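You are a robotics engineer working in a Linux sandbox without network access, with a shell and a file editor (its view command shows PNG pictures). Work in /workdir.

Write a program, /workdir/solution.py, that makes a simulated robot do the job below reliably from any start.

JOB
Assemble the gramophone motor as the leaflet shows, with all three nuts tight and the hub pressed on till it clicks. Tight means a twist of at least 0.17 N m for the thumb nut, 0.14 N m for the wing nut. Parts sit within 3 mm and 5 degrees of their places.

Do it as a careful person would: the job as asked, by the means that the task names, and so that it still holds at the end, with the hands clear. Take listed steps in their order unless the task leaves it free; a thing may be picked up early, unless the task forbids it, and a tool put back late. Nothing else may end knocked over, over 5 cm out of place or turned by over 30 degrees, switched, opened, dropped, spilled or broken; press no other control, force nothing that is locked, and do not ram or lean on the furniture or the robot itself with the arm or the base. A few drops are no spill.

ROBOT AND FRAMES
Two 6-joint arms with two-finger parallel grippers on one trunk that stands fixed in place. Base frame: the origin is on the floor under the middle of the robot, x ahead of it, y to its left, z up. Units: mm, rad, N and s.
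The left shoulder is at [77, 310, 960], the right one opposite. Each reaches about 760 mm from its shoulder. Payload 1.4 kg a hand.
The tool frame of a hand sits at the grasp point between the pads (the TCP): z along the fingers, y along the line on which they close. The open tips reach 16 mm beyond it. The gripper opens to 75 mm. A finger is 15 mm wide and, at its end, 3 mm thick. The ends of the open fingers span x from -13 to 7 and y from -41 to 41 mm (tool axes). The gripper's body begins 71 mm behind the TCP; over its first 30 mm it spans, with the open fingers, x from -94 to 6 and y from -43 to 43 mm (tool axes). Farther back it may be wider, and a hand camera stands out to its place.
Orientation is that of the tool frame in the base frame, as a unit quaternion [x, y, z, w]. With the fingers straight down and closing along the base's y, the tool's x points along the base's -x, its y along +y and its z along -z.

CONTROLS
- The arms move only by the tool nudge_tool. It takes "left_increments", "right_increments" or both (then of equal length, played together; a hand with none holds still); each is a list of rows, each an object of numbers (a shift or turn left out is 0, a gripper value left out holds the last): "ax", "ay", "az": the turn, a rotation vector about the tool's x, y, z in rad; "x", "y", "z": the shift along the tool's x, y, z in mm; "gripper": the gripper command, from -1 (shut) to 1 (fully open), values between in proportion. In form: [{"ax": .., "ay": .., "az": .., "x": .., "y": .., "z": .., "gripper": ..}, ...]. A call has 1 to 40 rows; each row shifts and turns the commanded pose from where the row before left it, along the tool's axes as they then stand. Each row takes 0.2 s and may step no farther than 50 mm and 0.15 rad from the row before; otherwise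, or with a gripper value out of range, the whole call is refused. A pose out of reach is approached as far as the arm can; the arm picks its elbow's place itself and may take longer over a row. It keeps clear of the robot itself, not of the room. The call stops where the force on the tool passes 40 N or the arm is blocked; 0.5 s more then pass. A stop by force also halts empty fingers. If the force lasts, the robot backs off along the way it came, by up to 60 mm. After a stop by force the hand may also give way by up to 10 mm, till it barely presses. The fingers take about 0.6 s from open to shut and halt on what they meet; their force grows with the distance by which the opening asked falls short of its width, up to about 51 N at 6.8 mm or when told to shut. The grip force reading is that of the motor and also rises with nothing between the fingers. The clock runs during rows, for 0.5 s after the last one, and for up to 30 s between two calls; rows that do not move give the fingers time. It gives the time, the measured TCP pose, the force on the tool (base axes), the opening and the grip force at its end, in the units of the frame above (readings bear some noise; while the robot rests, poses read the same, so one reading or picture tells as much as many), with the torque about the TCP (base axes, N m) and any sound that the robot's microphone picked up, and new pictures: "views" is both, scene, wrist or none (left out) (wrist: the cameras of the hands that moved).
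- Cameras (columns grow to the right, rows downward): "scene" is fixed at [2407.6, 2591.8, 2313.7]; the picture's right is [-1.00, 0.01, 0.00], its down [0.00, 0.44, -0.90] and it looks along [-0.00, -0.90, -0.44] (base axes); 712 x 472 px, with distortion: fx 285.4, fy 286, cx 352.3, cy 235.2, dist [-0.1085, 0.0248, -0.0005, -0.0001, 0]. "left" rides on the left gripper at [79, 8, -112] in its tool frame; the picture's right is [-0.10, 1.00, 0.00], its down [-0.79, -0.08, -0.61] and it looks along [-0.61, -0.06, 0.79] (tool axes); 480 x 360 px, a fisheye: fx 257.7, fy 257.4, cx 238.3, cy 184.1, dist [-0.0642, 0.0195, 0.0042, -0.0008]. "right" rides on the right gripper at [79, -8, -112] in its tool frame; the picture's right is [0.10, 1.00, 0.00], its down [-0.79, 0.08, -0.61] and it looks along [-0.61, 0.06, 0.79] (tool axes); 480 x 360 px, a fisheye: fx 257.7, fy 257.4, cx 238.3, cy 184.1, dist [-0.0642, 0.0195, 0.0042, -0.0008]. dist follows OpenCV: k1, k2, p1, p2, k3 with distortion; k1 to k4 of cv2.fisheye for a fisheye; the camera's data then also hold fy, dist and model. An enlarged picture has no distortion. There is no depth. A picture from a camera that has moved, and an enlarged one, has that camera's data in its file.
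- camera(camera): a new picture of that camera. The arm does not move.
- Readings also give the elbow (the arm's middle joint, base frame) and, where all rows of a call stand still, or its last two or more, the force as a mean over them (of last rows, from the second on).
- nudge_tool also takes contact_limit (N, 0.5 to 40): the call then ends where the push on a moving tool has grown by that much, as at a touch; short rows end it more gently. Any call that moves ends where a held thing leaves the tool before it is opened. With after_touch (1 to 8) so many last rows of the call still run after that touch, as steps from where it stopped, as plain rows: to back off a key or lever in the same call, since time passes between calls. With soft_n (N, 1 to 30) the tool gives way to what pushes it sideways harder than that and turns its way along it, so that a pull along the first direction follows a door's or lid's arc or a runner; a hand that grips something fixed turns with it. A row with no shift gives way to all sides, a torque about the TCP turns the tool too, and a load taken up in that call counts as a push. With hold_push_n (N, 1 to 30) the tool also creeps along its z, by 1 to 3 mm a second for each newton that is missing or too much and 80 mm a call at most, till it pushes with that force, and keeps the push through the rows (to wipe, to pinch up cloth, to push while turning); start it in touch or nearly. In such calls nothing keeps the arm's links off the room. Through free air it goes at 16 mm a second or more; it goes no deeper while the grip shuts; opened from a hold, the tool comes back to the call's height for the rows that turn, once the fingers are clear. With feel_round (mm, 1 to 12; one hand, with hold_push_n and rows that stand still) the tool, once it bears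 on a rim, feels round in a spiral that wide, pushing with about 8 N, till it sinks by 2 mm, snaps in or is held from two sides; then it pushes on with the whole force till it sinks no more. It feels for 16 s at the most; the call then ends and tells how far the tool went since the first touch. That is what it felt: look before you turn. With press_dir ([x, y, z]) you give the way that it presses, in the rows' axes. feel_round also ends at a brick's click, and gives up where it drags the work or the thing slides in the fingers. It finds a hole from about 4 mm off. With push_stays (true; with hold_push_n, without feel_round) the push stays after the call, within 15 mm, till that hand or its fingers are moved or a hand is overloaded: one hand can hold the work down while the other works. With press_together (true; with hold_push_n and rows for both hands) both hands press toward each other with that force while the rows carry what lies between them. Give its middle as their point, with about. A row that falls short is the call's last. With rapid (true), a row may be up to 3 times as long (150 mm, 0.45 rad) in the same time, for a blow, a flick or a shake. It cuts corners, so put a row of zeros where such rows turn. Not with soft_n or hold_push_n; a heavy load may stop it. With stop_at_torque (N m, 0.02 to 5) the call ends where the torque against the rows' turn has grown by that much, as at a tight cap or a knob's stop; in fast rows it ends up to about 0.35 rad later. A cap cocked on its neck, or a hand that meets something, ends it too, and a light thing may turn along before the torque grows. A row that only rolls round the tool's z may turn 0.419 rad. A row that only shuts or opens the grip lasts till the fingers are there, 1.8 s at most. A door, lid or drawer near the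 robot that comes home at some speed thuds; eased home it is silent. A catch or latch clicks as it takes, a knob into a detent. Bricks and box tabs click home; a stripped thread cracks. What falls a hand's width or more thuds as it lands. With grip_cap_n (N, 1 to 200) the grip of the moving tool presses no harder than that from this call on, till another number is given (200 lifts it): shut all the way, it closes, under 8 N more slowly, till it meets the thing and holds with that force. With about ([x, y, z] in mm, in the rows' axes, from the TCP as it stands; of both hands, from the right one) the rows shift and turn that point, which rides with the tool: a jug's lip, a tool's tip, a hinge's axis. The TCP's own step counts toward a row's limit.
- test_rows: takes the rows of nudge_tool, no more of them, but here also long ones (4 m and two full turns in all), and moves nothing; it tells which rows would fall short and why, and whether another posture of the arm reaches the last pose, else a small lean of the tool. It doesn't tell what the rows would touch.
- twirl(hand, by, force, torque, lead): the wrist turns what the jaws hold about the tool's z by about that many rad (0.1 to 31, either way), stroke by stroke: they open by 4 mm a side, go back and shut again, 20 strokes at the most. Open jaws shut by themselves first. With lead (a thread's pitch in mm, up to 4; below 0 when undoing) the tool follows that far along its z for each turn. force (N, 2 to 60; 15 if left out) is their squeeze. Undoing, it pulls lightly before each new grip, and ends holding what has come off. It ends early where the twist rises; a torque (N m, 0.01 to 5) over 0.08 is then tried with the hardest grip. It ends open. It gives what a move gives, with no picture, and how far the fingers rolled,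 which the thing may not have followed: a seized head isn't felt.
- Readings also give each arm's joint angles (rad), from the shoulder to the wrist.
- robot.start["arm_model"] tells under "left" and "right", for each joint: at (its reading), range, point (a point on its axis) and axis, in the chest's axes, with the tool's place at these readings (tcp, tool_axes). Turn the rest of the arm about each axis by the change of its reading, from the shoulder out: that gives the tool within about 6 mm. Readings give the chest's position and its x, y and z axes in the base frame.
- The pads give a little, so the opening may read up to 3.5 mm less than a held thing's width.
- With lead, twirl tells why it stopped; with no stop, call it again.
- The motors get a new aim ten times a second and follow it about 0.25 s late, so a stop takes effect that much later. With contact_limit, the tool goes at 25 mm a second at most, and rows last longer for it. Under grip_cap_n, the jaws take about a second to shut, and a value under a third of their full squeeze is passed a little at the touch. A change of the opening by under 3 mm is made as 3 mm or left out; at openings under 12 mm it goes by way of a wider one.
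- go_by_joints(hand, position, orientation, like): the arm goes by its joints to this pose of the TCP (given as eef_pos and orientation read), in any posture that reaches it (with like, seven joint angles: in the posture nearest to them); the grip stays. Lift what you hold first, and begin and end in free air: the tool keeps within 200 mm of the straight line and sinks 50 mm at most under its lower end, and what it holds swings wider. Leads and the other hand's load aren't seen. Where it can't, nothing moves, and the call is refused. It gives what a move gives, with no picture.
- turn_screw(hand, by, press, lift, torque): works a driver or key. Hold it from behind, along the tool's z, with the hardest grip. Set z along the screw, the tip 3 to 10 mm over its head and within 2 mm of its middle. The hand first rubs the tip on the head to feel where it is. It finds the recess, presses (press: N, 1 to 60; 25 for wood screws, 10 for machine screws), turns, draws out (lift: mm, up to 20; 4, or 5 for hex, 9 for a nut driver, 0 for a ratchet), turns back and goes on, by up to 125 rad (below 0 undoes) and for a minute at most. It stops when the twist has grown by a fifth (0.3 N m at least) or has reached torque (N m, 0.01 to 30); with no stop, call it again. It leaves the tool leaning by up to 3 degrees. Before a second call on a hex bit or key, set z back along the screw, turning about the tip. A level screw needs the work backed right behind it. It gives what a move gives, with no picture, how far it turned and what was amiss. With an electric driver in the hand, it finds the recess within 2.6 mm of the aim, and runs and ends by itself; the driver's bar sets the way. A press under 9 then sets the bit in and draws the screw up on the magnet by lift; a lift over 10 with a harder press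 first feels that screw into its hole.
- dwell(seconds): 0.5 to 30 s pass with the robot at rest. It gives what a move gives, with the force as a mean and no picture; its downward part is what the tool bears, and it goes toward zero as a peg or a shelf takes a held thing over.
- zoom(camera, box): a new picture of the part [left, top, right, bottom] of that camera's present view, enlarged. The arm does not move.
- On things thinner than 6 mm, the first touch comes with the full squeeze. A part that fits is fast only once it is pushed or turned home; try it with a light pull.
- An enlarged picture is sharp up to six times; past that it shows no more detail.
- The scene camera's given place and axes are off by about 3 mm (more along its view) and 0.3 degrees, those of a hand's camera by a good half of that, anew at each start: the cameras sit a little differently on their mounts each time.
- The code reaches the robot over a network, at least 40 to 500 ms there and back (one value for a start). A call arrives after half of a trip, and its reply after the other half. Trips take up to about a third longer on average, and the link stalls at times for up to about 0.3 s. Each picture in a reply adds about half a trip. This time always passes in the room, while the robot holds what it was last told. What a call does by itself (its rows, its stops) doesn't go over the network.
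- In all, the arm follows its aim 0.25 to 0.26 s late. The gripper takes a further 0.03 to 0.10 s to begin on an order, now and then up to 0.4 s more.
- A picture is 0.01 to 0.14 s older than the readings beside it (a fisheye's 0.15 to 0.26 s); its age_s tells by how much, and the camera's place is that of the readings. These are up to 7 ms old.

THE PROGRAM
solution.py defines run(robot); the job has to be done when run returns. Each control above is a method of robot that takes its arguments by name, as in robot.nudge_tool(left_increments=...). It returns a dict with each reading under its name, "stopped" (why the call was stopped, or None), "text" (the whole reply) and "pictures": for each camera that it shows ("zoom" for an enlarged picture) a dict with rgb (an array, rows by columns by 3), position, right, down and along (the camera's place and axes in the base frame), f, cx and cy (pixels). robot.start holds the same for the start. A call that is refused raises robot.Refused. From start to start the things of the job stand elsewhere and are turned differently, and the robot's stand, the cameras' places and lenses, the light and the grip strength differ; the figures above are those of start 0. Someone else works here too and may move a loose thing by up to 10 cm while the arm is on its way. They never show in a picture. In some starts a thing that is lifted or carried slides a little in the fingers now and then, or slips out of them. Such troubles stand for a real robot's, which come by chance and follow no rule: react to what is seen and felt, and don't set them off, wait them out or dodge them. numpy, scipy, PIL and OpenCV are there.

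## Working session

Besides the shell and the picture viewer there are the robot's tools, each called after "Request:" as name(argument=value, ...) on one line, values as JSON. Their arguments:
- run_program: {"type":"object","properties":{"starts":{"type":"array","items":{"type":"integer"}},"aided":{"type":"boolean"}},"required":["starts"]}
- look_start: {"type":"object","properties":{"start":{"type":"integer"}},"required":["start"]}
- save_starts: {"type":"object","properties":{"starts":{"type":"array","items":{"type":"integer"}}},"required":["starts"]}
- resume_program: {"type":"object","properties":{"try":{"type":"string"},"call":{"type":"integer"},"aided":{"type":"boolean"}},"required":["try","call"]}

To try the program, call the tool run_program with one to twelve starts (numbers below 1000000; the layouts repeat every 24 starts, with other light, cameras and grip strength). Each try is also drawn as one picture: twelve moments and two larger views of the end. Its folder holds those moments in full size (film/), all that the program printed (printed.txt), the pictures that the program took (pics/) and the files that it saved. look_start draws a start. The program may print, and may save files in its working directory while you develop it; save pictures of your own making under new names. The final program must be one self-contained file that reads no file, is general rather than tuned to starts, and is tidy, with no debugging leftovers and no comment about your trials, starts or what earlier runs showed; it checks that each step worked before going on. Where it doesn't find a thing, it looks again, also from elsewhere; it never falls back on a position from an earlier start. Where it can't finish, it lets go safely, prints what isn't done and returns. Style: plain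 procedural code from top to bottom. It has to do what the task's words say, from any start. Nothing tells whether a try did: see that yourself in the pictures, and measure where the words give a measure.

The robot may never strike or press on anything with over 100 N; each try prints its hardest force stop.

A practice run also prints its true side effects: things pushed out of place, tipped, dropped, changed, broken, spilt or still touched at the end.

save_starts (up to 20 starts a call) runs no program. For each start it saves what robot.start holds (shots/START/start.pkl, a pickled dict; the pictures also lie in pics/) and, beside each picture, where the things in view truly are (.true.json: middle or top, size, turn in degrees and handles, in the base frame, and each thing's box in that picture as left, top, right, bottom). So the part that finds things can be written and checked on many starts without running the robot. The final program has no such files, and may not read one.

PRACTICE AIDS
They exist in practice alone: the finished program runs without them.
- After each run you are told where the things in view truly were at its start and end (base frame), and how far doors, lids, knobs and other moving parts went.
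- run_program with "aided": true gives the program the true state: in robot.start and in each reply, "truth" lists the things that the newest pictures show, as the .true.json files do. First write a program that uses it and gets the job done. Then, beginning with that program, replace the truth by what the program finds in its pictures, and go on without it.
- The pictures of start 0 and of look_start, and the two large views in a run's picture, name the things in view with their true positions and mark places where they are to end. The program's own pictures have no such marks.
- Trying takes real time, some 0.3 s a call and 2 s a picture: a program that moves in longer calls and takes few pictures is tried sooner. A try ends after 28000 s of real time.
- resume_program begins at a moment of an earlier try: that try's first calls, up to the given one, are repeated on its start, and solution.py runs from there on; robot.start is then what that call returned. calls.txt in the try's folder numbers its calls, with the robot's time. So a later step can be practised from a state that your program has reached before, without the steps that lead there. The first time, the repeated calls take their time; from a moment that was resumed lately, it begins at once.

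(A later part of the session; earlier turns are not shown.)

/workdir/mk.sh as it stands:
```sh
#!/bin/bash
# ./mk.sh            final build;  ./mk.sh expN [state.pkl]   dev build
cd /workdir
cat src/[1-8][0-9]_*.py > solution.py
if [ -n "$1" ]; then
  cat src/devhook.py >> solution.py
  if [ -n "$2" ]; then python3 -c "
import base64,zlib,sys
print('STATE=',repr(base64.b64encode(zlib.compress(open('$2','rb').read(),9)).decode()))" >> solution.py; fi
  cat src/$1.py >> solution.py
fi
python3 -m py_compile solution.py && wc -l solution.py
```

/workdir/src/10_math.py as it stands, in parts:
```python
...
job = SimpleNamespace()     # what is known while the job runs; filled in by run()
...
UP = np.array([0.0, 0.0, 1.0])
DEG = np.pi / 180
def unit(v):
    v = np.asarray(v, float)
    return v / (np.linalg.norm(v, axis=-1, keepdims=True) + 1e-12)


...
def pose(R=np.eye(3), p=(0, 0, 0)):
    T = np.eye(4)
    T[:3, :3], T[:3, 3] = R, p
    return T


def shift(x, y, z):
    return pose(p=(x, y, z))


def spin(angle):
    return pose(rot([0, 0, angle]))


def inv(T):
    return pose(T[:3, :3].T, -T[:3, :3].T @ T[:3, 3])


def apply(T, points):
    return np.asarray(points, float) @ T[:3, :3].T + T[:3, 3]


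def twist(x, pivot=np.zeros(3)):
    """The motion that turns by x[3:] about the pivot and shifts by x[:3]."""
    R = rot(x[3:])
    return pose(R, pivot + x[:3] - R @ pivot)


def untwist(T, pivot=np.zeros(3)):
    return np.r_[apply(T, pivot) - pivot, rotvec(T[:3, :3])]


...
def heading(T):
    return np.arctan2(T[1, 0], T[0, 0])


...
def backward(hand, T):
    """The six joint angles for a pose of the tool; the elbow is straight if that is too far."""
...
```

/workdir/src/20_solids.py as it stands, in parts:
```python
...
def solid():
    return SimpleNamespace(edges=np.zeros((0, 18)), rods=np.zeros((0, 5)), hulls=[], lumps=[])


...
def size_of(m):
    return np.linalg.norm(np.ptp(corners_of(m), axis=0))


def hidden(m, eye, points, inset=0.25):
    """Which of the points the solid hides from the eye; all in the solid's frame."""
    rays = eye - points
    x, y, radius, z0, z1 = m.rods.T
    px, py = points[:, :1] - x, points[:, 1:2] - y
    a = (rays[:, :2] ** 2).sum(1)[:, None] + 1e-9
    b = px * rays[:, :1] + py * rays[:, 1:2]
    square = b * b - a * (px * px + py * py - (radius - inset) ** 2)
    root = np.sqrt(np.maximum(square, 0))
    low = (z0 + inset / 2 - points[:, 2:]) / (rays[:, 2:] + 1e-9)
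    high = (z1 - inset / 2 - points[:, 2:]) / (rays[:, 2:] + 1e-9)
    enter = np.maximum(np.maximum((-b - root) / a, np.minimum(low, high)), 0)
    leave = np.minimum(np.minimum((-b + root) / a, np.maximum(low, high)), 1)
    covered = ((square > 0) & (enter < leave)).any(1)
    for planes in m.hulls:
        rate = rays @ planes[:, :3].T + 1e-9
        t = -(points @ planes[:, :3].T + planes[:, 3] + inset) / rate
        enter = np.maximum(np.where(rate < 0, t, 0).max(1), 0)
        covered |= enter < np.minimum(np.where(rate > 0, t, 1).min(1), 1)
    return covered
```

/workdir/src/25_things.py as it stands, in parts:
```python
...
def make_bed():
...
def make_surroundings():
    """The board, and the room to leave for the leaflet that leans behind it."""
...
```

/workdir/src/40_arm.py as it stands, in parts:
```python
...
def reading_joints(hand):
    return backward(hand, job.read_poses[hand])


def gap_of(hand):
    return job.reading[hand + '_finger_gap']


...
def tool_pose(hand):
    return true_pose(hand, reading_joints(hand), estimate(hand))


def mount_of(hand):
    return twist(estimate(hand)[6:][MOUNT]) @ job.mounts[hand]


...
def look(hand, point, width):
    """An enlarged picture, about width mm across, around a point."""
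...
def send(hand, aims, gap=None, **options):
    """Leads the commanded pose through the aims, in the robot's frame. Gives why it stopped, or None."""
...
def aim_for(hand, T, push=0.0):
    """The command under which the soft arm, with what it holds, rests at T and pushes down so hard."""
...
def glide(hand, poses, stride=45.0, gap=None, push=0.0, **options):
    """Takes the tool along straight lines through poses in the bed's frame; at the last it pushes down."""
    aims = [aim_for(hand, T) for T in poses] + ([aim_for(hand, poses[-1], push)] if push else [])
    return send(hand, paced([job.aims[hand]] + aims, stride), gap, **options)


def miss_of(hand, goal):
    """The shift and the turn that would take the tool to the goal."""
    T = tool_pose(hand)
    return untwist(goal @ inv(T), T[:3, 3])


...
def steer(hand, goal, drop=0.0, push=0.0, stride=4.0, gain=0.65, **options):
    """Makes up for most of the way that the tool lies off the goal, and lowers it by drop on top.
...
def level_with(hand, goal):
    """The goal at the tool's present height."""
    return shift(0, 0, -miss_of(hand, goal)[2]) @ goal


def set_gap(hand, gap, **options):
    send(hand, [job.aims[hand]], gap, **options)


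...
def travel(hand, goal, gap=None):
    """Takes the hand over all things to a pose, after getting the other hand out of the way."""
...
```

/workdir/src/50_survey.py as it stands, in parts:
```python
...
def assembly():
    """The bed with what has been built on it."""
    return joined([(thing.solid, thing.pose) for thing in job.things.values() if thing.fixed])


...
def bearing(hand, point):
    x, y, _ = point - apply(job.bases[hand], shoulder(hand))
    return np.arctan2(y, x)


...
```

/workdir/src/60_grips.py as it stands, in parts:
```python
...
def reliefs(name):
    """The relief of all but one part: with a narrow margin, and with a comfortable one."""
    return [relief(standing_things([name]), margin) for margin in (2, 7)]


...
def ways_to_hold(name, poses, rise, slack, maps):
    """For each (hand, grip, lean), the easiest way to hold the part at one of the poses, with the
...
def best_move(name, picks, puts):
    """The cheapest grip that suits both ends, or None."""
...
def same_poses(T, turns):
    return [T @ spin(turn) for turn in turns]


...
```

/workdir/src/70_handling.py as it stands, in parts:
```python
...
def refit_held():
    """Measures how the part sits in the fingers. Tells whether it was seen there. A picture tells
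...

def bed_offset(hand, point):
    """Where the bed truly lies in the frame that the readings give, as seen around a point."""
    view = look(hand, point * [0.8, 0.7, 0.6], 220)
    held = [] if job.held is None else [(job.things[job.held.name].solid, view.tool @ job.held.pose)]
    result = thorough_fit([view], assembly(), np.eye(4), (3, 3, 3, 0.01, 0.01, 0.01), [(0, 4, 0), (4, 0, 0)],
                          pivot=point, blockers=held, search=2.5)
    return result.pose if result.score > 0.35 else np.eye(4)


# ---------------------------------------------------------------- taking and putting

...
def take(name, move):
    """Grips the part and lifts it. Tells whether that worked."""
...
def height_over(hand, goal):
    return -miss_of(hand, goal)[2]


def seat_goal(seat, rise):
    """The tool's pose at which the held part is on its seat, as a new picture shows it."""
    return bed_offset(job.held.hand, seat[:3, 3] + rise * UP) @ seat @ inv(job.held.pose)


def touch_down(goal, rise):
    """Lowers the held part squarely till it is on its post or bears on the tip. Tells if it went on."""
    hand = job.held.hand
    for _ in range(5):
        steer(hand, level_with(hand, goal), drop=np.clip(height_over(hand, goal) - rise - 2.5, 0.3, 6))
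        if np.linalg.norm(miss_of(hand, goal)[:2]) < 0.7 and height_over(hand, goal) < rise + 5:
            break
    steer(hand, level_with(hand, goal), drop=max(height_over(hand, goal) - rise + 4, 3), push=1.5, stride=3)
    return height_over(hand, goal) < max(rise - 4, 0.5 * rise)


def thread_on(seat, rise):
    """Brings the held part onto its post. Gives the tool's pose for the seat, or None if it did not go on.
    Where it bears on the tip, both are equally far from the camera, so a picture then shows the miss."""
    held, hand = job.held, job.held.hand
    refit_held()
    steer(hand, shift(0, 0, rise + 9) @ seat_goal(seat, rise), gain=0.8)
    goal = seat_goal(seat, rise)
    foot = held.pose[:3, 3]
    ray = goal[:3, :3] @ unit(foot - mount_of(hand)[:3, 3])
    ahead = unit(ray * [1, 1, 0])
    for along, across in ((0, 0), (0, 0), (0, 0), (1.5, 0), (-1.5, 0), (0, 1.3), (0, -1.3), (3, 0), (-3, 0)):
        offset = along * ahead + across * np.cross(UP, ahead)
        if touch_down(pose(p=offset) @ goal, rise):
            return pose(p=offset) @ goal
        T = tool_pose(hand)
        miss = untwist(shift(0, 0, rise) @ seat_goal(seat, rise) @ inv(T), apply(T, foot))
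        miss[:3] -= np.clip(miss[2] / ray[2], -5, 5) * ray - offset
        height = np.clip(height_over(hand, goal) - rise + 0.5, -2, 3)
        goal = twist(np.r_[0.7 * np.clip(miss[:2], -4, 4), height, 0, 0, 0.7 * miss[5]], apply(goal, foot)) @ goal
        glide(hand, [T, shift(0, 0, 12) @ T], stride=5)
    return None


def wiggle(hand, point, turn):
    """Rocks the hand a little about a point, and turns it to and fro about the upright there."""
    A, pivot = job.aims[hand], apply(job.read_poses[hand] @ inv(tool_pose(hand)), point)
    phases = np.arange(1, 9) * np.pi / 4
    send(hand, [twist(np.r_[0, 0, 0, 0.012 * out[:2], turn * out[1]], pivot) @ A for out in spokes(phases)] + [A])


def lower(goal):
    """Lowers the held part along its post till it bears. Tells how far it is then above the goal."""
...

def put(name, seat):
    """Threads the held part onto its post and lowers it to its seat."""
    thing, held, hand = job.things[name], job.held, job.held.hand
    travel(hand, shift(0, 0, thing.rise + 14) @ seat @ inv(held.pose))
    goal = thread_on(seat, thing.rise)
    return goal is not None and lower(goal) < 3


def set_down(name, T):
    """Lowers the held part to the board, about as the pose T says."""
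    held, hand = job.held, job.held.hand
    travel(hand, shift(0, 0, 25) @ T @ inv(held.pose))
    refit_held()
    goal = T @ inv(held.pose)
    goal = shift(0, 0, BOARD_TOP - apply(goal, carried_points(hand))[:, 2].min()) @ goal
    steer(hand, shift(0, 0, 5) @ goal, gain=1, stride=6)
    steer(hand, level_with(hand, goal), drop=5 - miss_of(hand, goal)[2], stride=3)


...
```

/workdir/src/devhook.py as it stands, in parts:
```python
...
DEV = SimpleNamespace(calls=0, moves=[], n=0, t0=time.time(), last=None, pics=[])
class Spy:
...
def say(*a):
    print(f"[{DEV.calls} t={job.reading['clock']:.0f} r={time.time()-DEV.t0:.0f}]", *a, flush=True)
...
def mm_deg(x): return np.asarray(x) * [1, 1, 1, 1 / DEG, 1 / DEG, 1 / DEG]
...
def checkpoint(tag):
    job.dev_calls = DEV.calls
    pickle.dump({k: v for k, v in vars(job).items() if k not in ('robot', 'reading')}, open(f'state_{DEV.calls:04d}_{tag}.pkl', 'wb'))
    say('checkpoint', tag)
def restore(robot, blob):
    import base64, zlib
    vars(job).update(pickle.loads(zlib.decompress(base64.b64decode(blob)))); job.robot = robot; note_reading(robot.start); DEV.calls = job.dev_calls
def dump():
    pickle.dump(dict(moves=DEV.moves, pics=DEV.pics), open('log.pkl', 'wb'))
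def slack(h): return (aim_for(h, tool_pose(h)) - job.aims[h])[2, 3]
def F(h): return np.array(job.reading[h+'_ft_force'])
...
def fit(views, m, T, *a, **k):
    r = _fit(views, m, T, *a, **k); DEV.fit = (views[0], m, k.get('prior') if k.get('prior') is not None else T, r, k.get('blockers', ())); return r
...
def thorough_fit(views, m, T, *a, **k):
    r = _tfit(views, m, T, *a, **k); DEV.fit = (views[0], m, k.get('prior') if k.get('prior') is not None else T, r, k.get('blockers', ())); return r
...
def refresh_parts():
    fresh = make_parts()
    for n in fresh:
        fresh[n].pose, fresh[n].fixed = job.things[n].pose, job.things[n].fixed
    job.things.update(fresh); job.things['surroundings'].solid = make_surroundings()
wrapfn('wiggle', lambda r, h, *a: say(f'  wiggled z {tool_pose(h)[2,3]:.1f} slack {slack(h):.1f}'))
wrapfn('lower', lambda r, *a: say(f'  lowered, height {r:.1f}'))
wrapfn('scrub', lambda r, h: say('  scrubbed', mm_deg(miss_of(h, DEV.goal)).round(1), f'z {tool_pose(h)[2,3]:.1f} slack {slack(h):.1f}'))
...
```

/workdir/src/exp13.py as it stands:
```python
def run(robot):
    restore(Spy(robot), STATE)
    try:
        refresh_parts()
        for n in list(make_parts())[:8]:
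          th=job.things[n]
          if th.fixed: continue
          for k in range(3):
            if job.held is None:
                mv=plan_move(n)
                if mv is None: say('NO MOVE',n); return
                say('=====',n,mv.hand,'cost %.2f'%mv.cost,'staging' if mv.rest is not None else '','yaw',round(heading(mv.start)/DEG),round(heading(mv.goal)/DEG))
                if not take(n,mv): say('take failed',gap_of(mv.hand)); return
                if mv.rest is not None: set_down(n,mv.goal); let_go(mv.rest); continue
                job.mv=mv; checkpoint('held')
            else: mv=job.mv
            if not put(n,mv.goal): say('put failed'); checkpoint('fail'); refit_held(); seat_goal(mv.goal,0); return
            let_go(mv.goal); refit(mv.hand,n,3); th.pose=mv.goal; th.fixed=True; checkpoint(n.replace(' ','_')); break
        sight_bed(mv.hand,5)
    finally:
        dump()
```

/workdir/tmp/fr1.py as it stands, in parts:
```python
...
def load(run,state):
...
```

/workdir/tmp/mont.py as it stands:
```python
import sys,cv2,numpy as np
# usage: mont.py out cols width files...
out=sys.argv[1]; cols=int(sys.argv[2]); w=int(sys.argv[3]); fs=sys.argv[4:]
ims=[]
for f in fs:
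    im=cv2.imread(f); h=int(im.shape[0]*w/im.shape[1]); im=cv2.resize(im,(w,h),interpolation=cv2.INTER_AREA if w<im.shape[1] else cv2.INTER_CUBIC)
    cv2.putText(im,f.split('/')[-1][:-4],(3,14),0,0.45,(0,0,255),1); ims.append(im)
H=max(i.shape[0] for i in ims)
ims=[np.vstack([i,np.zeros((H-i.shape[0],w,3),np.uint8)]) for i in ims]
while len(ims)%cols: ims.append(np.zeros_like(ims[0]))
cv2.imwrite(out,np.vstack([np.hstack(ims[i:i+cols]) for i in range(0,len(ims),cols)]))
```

View /workdir/tmp/m.jpg

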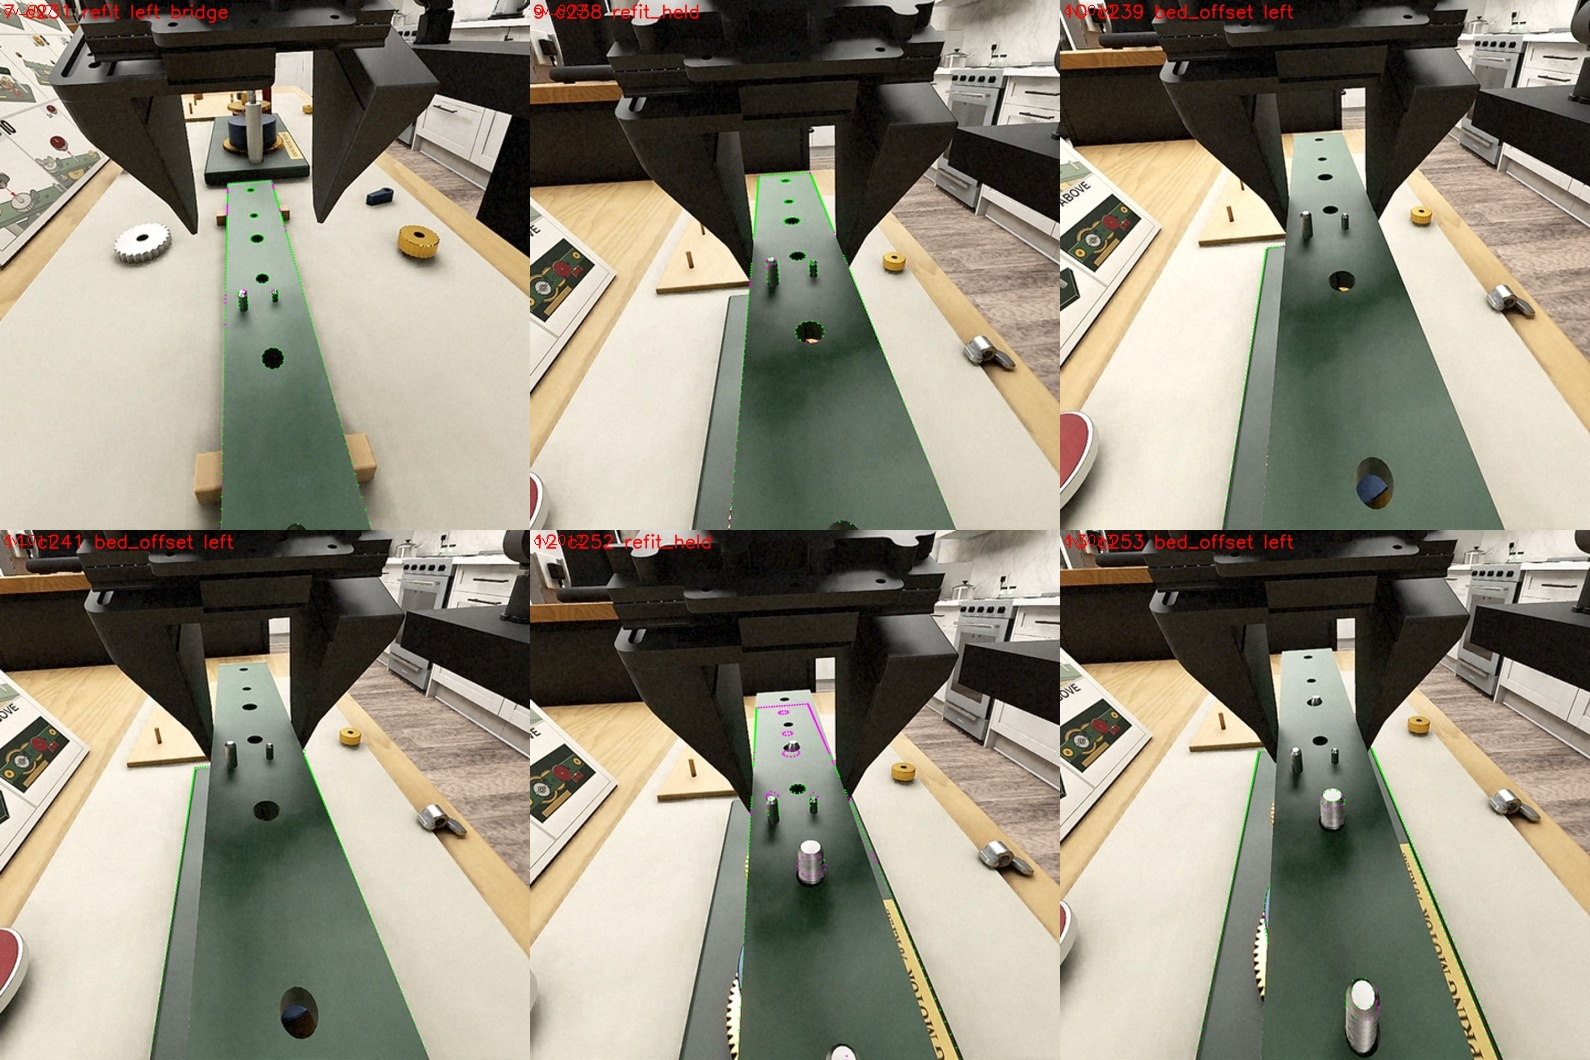

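```bash
cd /workdir
python3 - <<'E'
s=open('src/20_solids.py').read()
s=s.replace("rods=np.zeros((0, 5)), hulls=[], lumps=[])","rods=np.zeros((0, 5)), hulls=[], lumps=[], inset=0.25)")
s=s.replace('''def hidden(m, eye, points, inset=0.25):
    """Which of the points the solid hides from the eye; all in the solid's frame."""
    rays = eye - points
''','''def swollen(m, by):
    """The solid, hiding a little more than it does."""
    return SimpleNamespace(**{**vars(m), 'inset': -by})


def hidden(m, eye, points):
    """Which of the points the solid hides from the eye; all in the solid's frame."""
    rays, inset = eye - points, m.inset
''')
open('src/20_solids.py','w').write(s)
s=open('src/70_handling.py').read()
a=s.index('def bed_offset('); b=s.index('# ---------------------------------------------------------------- taking')
s=s[:a]+'''def bed_offset(hand, point, before=None):
    """Where the bed truly lies in the frame that the readings give, as seen around a point.
    before is what a picture from nearly the same place has shown."""
    view = look(hand, point * [0.8, 0.7, 0.6], 220)
    held = [] if job.held is None else [(swollen(job.things[job.held.name].solid, 1.5), view.tool @ job.held.pose)]
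    if before is None:
        before = np.eye(4)
        result = thorough_fit([view], assembly(), before, (3, 3, 3, 0.01, 0.01, 0.01), [(0, 4, 0), (4, 0, 0)],
                              pivot=point, blockers=held, search=2.5)
    else:
        result = fit([view], assembly(), before, (0.3, 0.3, 0.2, 0.001, 0.001, 0.002), pivot=point, blockers=held)
    return result.pose if result.score > 0.35 else before


'''+s[b:]
a=s.index('def seat_goal('); b=s.index('def wiggle(')
s=s[:a]+'''def touch_down(goal, rise):
    """Lowers the held part squarely till it is on its post or bears on the tip. Tells if it went on."""
    hand, depth = job.held.hand, np.clip(rise / 4, 4, 7)
    for _ in range(5):
        steer(hand, level_with(hand, goal), drop=np.clip(height_over(hand, goal) - rise - 2.5, 0.3, 6))
        if np.linalg.norm(miss_of(hand, goal)[:2]) < 0.7 and height_over(hand, goal) < rise + 5:
            break
    steer(hand, level_with(hand, goal), drop=max(height_over(hand, goal) - rise + depth, 3), push=1.5, stride=3)
    return height_over(hand, goal) < rise - depth


def thread_on(seat, rise, bed):
    """Brings the held part onto its post. Gives the tool's pose for the seat, or None if it did not go on.
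    Where a small part bears on the tip, both are equally far from the camera, so a picture shows the miss."""
    held, hand = job.held, job.held.hand
    tip, small = seat[:3, 3] + rise * UP, size_of(job.things[held.name].solid) < 150
    steer(hand, shift(0, 0, rise + 9) @ bed @ seat @ inv(held.pose), gain=0.8)
    bed = bed_offset(hand, tip, bed)
    place = bed @ seat
    ray = unit(tip - apply(tool_pose(hand), mount_of(hand)[:3, 3]))
    ahead = unit(ray * [1, 1, 0])
    for along, across in ((0, 0), (0, 0), (1.3, 0), (-1.3, 0), (0, 0), (0, 1.3), (0, -1.3), (2.6, 0), (-2.6, 0)):
        offset = along * ahead + across * np.cross(UP, ahead)
        goal = pose(p=offset) @ place @ inv(held.pose)
        if touch_down(goal, rise):
            return goal
        refit_held()
        T = tool_pose(hand) @ held.pose
        miss = untwist(shift(0, 0, rise) @ bed_offset(hand, tip, bed) @ seat @ inv(T), T[:3, 3])
        miss[:3] += offset - small * np.clip(miss[2] / ray[2], -5, 5) * ray
        height = small * np.clip(T[2, 3] - place[2, 3] - rise + 0.5, -2, 3)
        place = twist(np.r_[0.7 * np.clip(miss[:2], -4, 4), height, 0, 0, 0.7 * miss[5]], place[:3, 3]) @ place
        glide(hand, [tool_pose(hand), shift(0, 0, 12 + 5 * (not small)) @ tool_pose(hand)], stride=5)
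    return None


'''+s[b:]
a=s.index('def put(name'); b=s.index('def set_down(')
s=s[:a]+'''def put(name, seat):
    """Threads the held part onto its post and lowers it to its seat."""
    thing, held, hand = job.things[name], job.held, job.held.hand
    aside = -55 if name == 'bridge' else 0
    travel(hand, shift(aside, 0, thing.rise + 14) @ seat @ inv(held.pose))
    refit_held()
    bed = bed_offset(hand, seat[:3, 3] + thing.rise * UP)
    if aside:
        glide(hand, [shift(0, 0, thing.rise + 14) @ bed @ seat @ inv(held.pose)], stride=12)
    goal = thread_on(seat, thing.rise, bed)
    return goal is not None and lower(goal) < 3


'''+s[b:]
open('src/70_handling.py','w').write(s)
s=open('src/exp13.py').read()
s=s.replace("seat_goal(mv.goal,0)","bed_offset(mv.hand,mv.goal[:3,3])")
open('src/exp13.py','w').write(s)
s=open('src/devhook.py').read()
s=s.replace("job.things['surroundings'].solid = make_surroundings()","job.things['surroundings'].solid = make_surroundings()\n    job.things['bed'].solid = make_bed()\n    for t in job.things.values(): t.solid.inset = 0.25")
open('src/devhook.py','w').write(s)
E
./mk.sh exp13 runs/023_start1/state_0236_held.pkl
```

```text
1619 solution.py
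```

Request:
resume_program(try="023_start1", call=236)

```text
start 1: the program ran to its end; ended at 373 s after 17 calls; force stops 0; side effects: none; picture: runs/024_start1/film.png
truly, at the start (base frame, mm): spring barrel middle [664.0, 239.0, 756.0], turned 113.0 degrees; second wheel middle [570.0, -220.0, 788.0], turned -90.0 degrees; turntable spindle middle [570.0, -370.0, 805.0], turned -90.0 degrees; governor middle [570.0, -300.0, 789.0], turned -90.0 degrees; speed brake middle [497.0, -360.0, 790.0], turned -90.0 degrees; pillar middle [490.0, -235.0, 791.0], turned -90.0 degrees; pillar middle [490.0, -295.0, 791.0], turned -90.0 degrees; motor bridge middle [475.0, 233.0, 771.0], turned -90.0 degrees; pawl middle [361.0, 141.0, 757.0], turned 121.0 degrees; ratchet wheel middle [558.0, 176.0, 756.0], turned 27.0 degrees; thumb nut middle [344.0, -198.0, 759.0], turned -60.0 degrees; thumb nut middle [367.0, 208.0, 759.0], turned -106.0 degrees; wing nut middle [314.0, -77.0, 750.0], turned -179.0 degrees; turntable hub middle [615.0, 6.0, 768.0], turned -164.0 degrees; bridge rest middle [475.0, 233.0, 757.0], turned -90.0 degrees; peg board middle [530.0, -295.0, 767.0], turned -90.0 degrees
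truly, at the end (base frame, mm): spring barrel middle [465.0, 15.0, 786.0], turned 69.0 degrees; second wheel middle [465.0, -30.0, 798.0], turned -29.0 degrees; turntable spindle middle [465.0, -66.0, 813.0], turned -61.0 degrees; governor middle [465.0, -94.0, 799.0], turned -16.0 degrees; speed brake middle [437.0, -94.0, 798.0], turned -90.0 degrees; pillar middle [465.0, 65.0, 799.0], turned -35.0 degrees; pillar middle [465.0, -136.0, 799.0], turned -173.0 degrees; motor bridge middle [465.0, -35.0, 839.0], turned -90.0 degrees; pawl middle [361.0, 141.0, 757.0], turned 121.0 degrees; ratchet wheel middle [558.0, 176.0, 756.0], turned 27.0 degrees; thumb nut middle [344.0, -198.0, 759.0], turned -60.0 degrees; thumb nut middle [367.0, 208.0, 759.0], turned -106.0 degrees; wing nut middle [313.0, -77.0, 750.0], turned -179.0 degrees; turntable hub middle [615.0, 6.0, 768.0], turned -164.0 degrees; motor bed middle [465.0, -35.0, 804.0], turned -90.0 degrees; repair board middle [475.0, -35.0, 746.0], turned -90.0 degrees
[237 t=354 r=137]   travel miss [ 3.   2.3 -1.6  0.   0.   0.4] F [-5.5  5.6 -3. ] gap 39.8 weight 1.9
[238 t=354 r=140] ov1 refit_held score 0.77/403 moved [-0.1  0.1 -0.  -0.  -0.   0.1]
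[239 t=354 r=142] ov2 bed_offset left score 0.57/485 moved [-0.2  0.4  1.  -0.1  0.4  0. ]
[241 t=358 r=150]   steer drop 0.0 miss [-0.1  0.5 -4.   0.2  0.2 -0. ] z 132.0 slack 5.4 Fz -0.1
[242 t=358 r=152] ov3 bed_offset left score 0.87/101 moved [ 1.   0.   0.1 -0.  -0.1  0. ]
[243 t=360 r=155]   steer drop 6.0 miss [ 1.1 -1.3  9.1 -0.1 -0.1  0.1] z 122.7 slack 2.1 Fz -0.5
[244 t=361 r=157]   steer drop 1.1 miss [ 1.  -1.   0.9 -0.  -0.   0.1] z 121.8 slack 2.3 Fz -3.1
[245 t=362 r=159]   steer drop 0.3 miss [ 1.1 -0.3  0.3 -0.  -0.1  0. ] z 121.5 slack 2.3 Fz -2.7
[246 t=363 r=161]   steer drop 0.3 miss [-0.6  0.1  0.3  0.1  0.2  0.1] z 121.2 slack 2.4 Fz -1.4
[247 t=366 r=168]   steer drop 9.1 miss [-0.2 -1.8 15.6 -0.6 -0.5 -0. ] z 105.6 slack 2.5 Fz -1.0
[247 t=366 r=168]   touch_down True goal [ 0.63  3.49 91.05]
[248 t=368 r=179]   lowered, height 1.0
[252 t=372 r=194] ov4 refit left bridge score 0.71/407 moved [-0.  -0.6  1.5 -0.2  0.  -0.1]
[252 t=372 r=194] checkpoint bridge
[253 t=372 r=196] ov5 sight left score 0.76 off [-0.37 -0.75  1.24 -0.21  0.24 -0.02] resid [-0.21 -0.49  0.73 -0.2   0.19 -0.  ]
```

```bash
cd /workdir && cat > src/exp14.py <<'E'
def stroke(hand, axis, angle, drop, push=0.0, step=0.145, **o):
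    T = tool_pose(hand); n = int(np.ceil(abs(angle) / step))
    poses = [twist(np.r_[0, 0, -drop * s, 0, 0, angle * s], axis) @ T for s in (np.arange(n) + 1) / n]
    glide(hand, [T] + poses, **o)
def run(robot):
    restore(Spy(robot), STATE)
    try:
        refresh_parts()
        n='left thumb nut'; th=job.things[n]; maps=reliefs(n); hand='left'
        picks = ways_to_hold(n, same_poses(th.pose, th.turns), 45, 12, maps)
        yaw=bearing(hand, th.seat[:3,3])+80*DEG
        puts = ways_to_hold(n, [th.seat@spin(yaw)], th.rise + 14, 8, maps)
        mv=best_move(n,{k:v for k,v in picks.items() if k[0]==hand and k[2]==3},puts)
        say(mv.cost, heading(mv.start)/DEG, heading(mv.goal)/DEG)
        if not take(n,mv): say('take failed',gap_of(mv.hand)); return
        job.mv=mv; checkpoint('held')
        seat=mv.goal
        travel(hand, shift(0, 0, th.rise + 14) @ seat @ inv(job.held.pose))
        refit_held()
        bed = bed_offset(hand, seat[:3, 3] + th.rise * UP)
        steer(hand, shift(0, 0, th.rise + 9) @ bed @ seat @ inv(job.held.pose), gain=0.8)
        bed = bed_offset(hand, seat[:3, 3] + th.rise * UP, bed)
        goal=bed @ seat @ inv(job.held.pose)
        touch_down(goal, th.rise)
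        say('height', height_over(hand, goal))
        refit_held(); bed_offset(hand, seat[:3, 3] + th.rise * UP, bed)
        job.goal=goal; checkpoint('touched')
        axis=(bed@seat)[:3,3]
        for i in range(4):
            T=tool_pose(hand)
            glide(hand,[twist(np.r_[0,0,0,0,0,-0.17*s],axis)@T for s in (1,2,3,4)],push=1.0)
            say('height', height_over(hand, goal), 'foot', apply(tool_pose(hand), job.held.pose[:3,3]), 'slack', slack(hand), job.reading[hand+'_wrist_torque'], job.reading['text'][:300])
        refit_held(); bed_offset(hand, seat[:3, 3] + th.rise * UP, bed)
        checkpoint('turned')
    finally:
        dump()
E
./mk.sh exp14 runs/024_start1/state_0252_bridge.pkl
```

```text
1634 solution.py
```

Request:
resume_program(try="024_start1", call=252)

```text
start 1: the program ran to its end; ended at 407 s after 25 calls; force stops 0; side effects: gm nut1 is still touched; picture: runs/025_start1/film.png
truly, at the start (base frame, mm): spring barrel middle [664.0, 239.0, 756.0], turned 113.0 degrees; second wheel middle [570.0, -220.0, 788.0], turned -90.0 degrees; turntable spindle middle [570.0, -370.0, 805.0], turned -90.0 degrees; governor middle [570.0, -300.0, 789.0], turned -90.0 degrees; speed brake middle [497.0, -360.0, 790.0], turned -90.0 degrees; pillar middle [490.0, -235.0, 791.0], turned -90.0 degrees; pillar middle [490.0, -295.0, 791.0], turned -90.0 degrees; motor bridge middle [475.0, 233.0, 771.0], turned -90.0 degrees; pawl middle [361.0, 141.0, 757.0], turned 121.0 degrees; ratchet wheel middle [558.0, 176.0, 756.0], turned 27.0 degrees; thumb nut middle [344.0, -198.0, 759.0], turned -60.0 degrees; thumb nut middle [367.0, 208.0, 759.0], turned -106.0 degrees; wing nut middle [314.0, -77.0, 750.0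], turned -179.0 degrees; turntable hub middle [615.0, 6.0, 768.0], turned -164.0 degrees; bridge rest middle [475.0, 233.0, 757.0], turned -90.0 degrees; peg board middle [530.0, -295.0, 767.0], turned -90.0 degrees
truly, at the end (base frame, mm): spring barrel middle [465.0, 15.0, 786.0], turned 69.0 degrees; second wheel middle [465.0, -30.0, 798.0], turned -29.0 degrees; turntable spindle middle [465.0, -66.0, 813.0], turned -61.0 degrees; governor middle [465.0, -94.0, 799.0], turned -16.0 degrees; speed brake middle [437.0, -94.0, 798.0], turned -90.0 degrees; pillar middle [465.0, 65.0, 799.0], turned -35.0 degrees; pillar middle [465.0, -136.0, 799.0], turned -173.0 degrees; motor bridge middle [465.0, -35.0, 839.0], turned -90.0 degrees; pawl middle [361.0, 141.0, 757.0], turned 121.0 degrees; ratchet wheel middle [558.0, 176.0, 756.0], turned 27.0 degrees; thumb nut middle [344.0, -198.0, 759.0], turned -60.0 degrees; thumb nut middle [465.0, 65.0, 851.0], turned 165.0 degrees; wing nut middle [313.0, -77.0, 749.0], turned -180.0 degrees; turntable hub middle [615.0, 6.0, 768.0], turned -164.0 degrees; motor bed middle [465.0, -35.0, 804.0], turned -90.0 degrees; repair board middle [475.0, -35.0, 746.0], turned -90.0 degrees
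 2.3 Fz 0.7
[267 t=393 r=95]   steer drop 3.4 miss [0.9 1.4 5.1 0.  0.3 0.1] z 123.8 slack 0.6 Fz -1.3
[268 t=394 r=97]   steer drop 0.3 miss [ 0.3 -0.1 -0.6 -0.   0.1 -0. ] z 124.4 slack 1.5 Fz -1.2
[269 t=396 r=102]   steer drop 5.7 miss [-0.3 -0.7 10.1 -0.5 -0.6  0. ] z 114.2 slack 2.1 Fz 0.0
[269 t=396 r=102]   touch_down True goal [ -1.87  95.66 105.97]
[269 t=396 r=102] height 8.278643420535488
[270 t=396 r=105] ov6 refit_held score 0.44/228 moved [-0.1  0.   0.1 -0.   0.1  0.1]
[271 t=396 r=108] ov7 bed_offset left score 0.74/613 moved [ 0.5  1.  -0.1  0.  -0.   0.1]
[271 t=396 r=108] checkpoint touched
[272 t=399 r=121] height 5.676800905080114 foot [ -0.03 100.15  93.11] slack 1.4350600387551822 [-0.05, -0.12, 0.04] clock: 399.1
left_eef_pos: [462.2, 64.8, 862.9]
left_orientation: [-0.125, 0.986, 0.02, 0.112]
left_ft_force: [0.5, -0.1, 2.8]
left_wrist_torque: [-0.05, -0.12, 0.04]
left_finger_gap: 22.8
left_gripper_force: 55.2
left_joint angles: [0.525, 0.801, 0.0, 1.152, 1.031, 1.738, 0.764]
left_elbow: [241.1,
[273 t=401 r=133] height 5.659076962754099 foot [ -0.51 100.26  93.05] slack 3.4096068489277513 [0.08, -0.01, 0.08] clock: 401.2
left_eef_pos: [460.7, 67.2, 862.8]
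left_orientation: [0.209, 0.972, -0.027, 0.107]
left_ft_force: [-0.8, 0.8, -0.4]
left_wrist_torque: [0.08, -0.01, 0.08]
left_finger_gap: 22.8
left_gripper_force: 55.1
left_joint angles: [0.522, 0.775, 0.0, 1.203, 0.942, 1.585, 0.098]
left_elbow: [237.0
[274 t=403 r=145] height 5.661782297170063 foot [  0.6  101.07  93.03] slack 3.3474278606829557 [-0.01, -0.09, 0.04] clock: 403.3
left_eef_pos: [462.2, 70.6, 862.8]
left_orientation: [0.518, 0.848, -0.068, 0.093]
left_ft_force: [0.7, -0.5, 2.0]
left_wrist_torque: [-0.01, -0.09, 0.04]
left_finger_gap: 22.8
left_gripper_force: 54.7
left_joint angles: [0.518, 0.785, 0.0, 1.182, 0.993, 1.429, -0.565]
left_elbow: [239.
[275 t=405 r=157] height 5.308759270339408 foot [  1.4  101.2   92.64] slack 2.9700896513718362 [0.14, 0.01, 0.07] clock: 405.3
left_eef_pos: [464.7, 72.5, 862.6]
left_orientation: [0.768, 0.629, -0.102, 0.064]
left_ft_force: [-2.7, 0.5, 0.3]
left_wrist_torque: [0.14, 0.01, 0.07]
left_finger_gap: 22.8
left_gripper_force: 55.1
left_joint angles: [0.517, 0.836, 0.0, 1.089, 1.169, 1.335, -1.248]
left_elbow: [247.9,
[276 t=405 r=159] ov8 refit_held score 0.45/248 moved [ 0.1  0.   0.1  0.  -0.  -0.5]
[277 t=405 r=162] ov9 bed_offset left score 0.70/525 moved [-0.   1.1 -0.3  0.   0.   0.1]
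[277 t=405 r=162] checkpoint turned
```

```bash
cd /workdir && head -20 runs/025_start1/printed.txt | cut -c1-150; python3 tmp/mont.py tmp/m.jpg 3 530 runs/025_start1/ov_001.jpg runs/025_start1/ov_002.jpg runs/025_start1/ov_003.jpg runs/025_start1/ov_005.jpg runs/025_start1/ov_007.jpg runs/025_start1/ov_008.jpg
```

```text
[252 t=372 r=60] 1.1934816806497426 -15.000000000000046 50.31210857658502
[253 t=376 r=64]   travel miss [ 2.2 -0.2  0.4  0.  -0.1  0.5] F [-1.6 -1.  -0.1] gap 43.8 
[254 t=376 r=65] ov1 refit left left thumb nut score 0.45/296 moved [-0.7  1.6  1.1 -0.1  0.6  0.1]
[256 t=378 r=67] ov2 refit left left thumb nut score 0.43/295 moved [-0.3 -0.1 -0.   0.1  0.6  0. ]
[257 t=380 r=69]   steer drop 0.0 miss [ 1.4 -0.2  0.5 -0.  -0.2  0.2] z 19.2 slack 0.7 Fz 1.2
[259 t=384 r=75]   took True gap 22.8 F [-1.   0.3 -1.2] weight 1.3
[259 t=384 r=75] checkpoint held
[260 t=387 r=80]   travel miss [-2.2  0.  -1.6  0.2  0.   0.1] F [ 6.9 -3.4  0.7] gap 22.8 weight -0.2
[261 t=387 r=81] ov3 refit_held score 0.47/229 moved [ 0.   0.1  0.2 -0.   0.2  0.1]
[262 t=387 r=83] ov4 bed_offset left score 0.76/673 moved [ 0.2 -1.5  1.5 -0.1 -0.3 -0. ]
[263 t=389 r=88]   steer drop 0.0 miss [ 1.2 -0.6  1.7  0.1 -0.8  0.2] z 130.2 slack -1.5 Fz 0.8
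[264 t=389 r=89] ov5 bed_offset left score 0.75/667 moved [ 0.2  0.   0.   0.  -0.   0. ]
[265 t=391 r=92]   steer drop 4.8 miss [ 2.9 -0.9  6.1 -0.1 -0.2 -0. ] z 124.1 slack -2.8 Fz -0.6
[266 t=392 r=94]   steer drop 0.3 miss [-1.   0.5 -4.8  0.3  0.5 -0.1] z 128.9 slack 2.3 Fz 0.7
[267 t=393 r=95]   steer drop 3.4 miss [0.9 1.4 5.1 0.  0.3 0.1] z 123.8 slack 0.6 Fz -1.3
[268 t=394 r=97]   steer drop 0.3 miss [ 0.3 -0.1 -0.6 -0.   0.1 -0. ] z 124.4 slack 1.5 Fz -1.2
[269 t=396 r=102]   steer drop 5.7 miss [-0.3 -0.7 10.1 -0.5 -0.6  0. ] z 114.2 slack 2.1 Fz 0.0
[269 t=396 r=102]   touch_down True goal [ -1.87  95.66 105.97]
[269 t=396 r=102] height 8.278643420535488
[270 t=396 r=105] ov6 refit_held score 0.44/228 moved [-0.1  0.   0.1 -0.   0.1  0.1]
```

View /workdir/tmp/m.jpg

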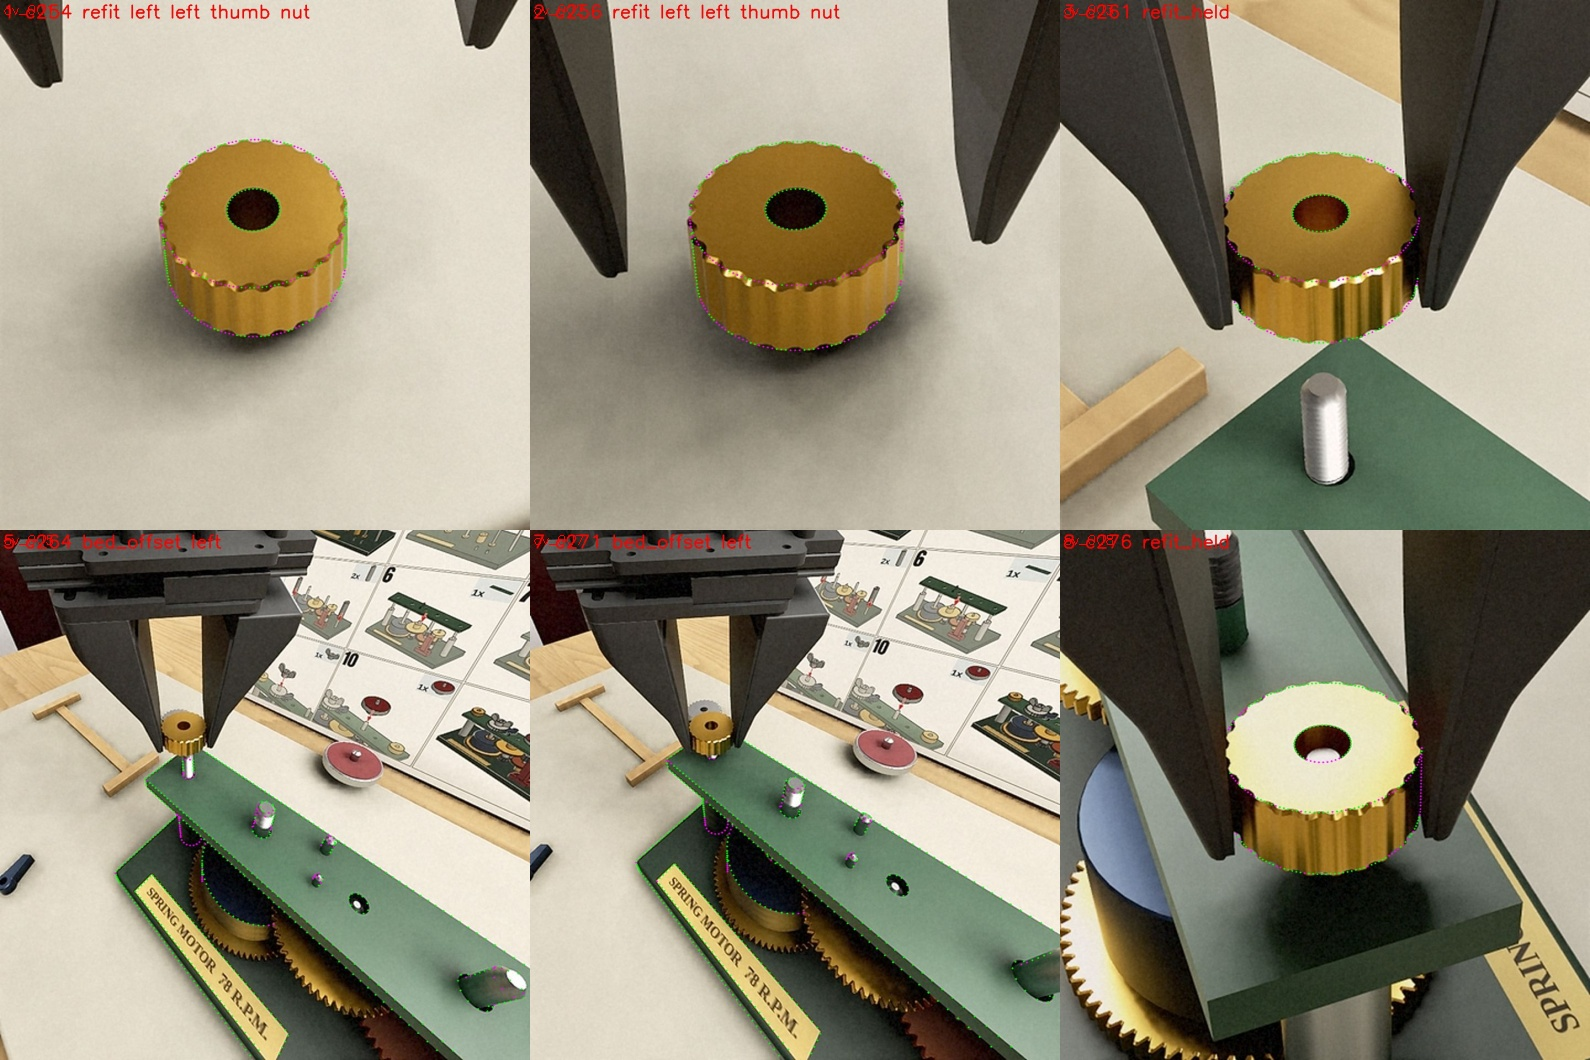

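```bash
cd /workdir && python3 -c "
import json;print(json.dumps(json.load(open('shots/1/pics/000_left.true.json')))[:900])"
cat > src/exp15.py <<'E'
def truth_of(word, near):
    t = DEV.last.get('truth'); t = t['things'] if isinstance(t, dict) else t
    c = [x for x in t if word in x['name']]
    return min(c, key=lambda x: np.linalg.norm(np.array(x['centre'])[:2] - near)) if c else None
def tq(h):
    q=reading_joints(h); lag=backward(h,job.aims[h])-q
    return f"tq {job.reading[h+'_wrist_torque']} lag {lag/DEG} gap {gap_of(h)} grip {job.reading[h+'_gripper_force']} F {F(h)} snd {job.reading.get('sound')}"
def run(robot):
    restore(Spy(robot), STATE)
    try:
        refresh_parts()
        n='left thumb nut'; th=job.things[n]; hand='left'
        G=inv(job.held.pose); mid=bearing(hand, th.seat[:3,3]); 
        foot=apply(tool_pose(hand), job.held.pose[:3,3]); z=foot[2]
        at=lambda a,z: shift(0,100.3,z)@spin(mid+a)@G
        def arc(a,b,z0,z1):
            k=int(np.ceil(abs(b-a)/0.145)); return [aim_for(hand,at(x,y)) for x,y in zip(np.linspace(a,b,k+1),np.linspace(z0,z1,k+1))]
        a=-76*DEG
        look(hand, foot, 50); say(truth_of('thumb nut',[465,65]))
        for s in range(5):
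            set_gap(hand, 32)
            send(hand, arc(a, 90*DEG, z, z)); say('back', mm_deg(miss_of(hand, at(90*DEG,z))))
            set_gap(hand, 0, grip_cap_n=12)
            for k in range(2):
                send(hand, arc((90-90*k)*DEG, -90*k*DEG, z, z))
                say('z', apply(tool_pose(hand), job.held.pose[:3,3]), tq(hand))
            a=-90*DEG
            look(hand, foot, 50); t=truth_of('thumb nut',[465,65]); say(t['centre'],t['yaw'],t['tilt'])
            z=t['centre'][2]-752-7
            checkpoint('stroke')
    finally:
        dump()
E
./mk.sh exp15 runs/025_start1/state_0277_turned.pkl
```

```text
{"time_s": 0.0, "things": [{"name": "spring barrel", "centre": [664.0, 239.0, 756.0], "size": [70.0, 70.0, 32.0], "yaw": 113.0, "tilt": 0, "foot_top_z": [740.0, 772.0], "box": [181, 243, 191, 266]}, {"name": "second wheel", "centre": [570.0, -220.0, 788.0], "size": [54.0, 54.0, 56.0], "yaw": -90.0, "tilt": 0, "foot_top_z": [760.0, 816.0], "box": [18, 233, 36, 255]}, {"name": "turntable spindle", "centre": [570.0, -370.0, 805.0], "size": [42.0, 42.0, 90.0], "yaw": -90.0, "tilt": 0, "foot_top_z": [760.0, 850.0], "box": [-6, 235, 14, 263]}, {"name": "governor", "centre": [570.0, -300.0, 789.0], "size": [32.0, 32.0, 58.0], "yaw": -90.0, "tilt": 0, "foot_top_z": [760.0, 818.0], "box": [5, 233, 22, 256]}, {"name": "speed brake", "centre": [497.0, -360.0, 790.0], "size": [38.0, 23.0, 61.0], "yaw": -90.0, "tilt": 0, "foot_top_z": [760.0, 821.0], "box": [-15, 217, 2, 241]}, {"name": "pillar", "ce
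1630 solution.py
```

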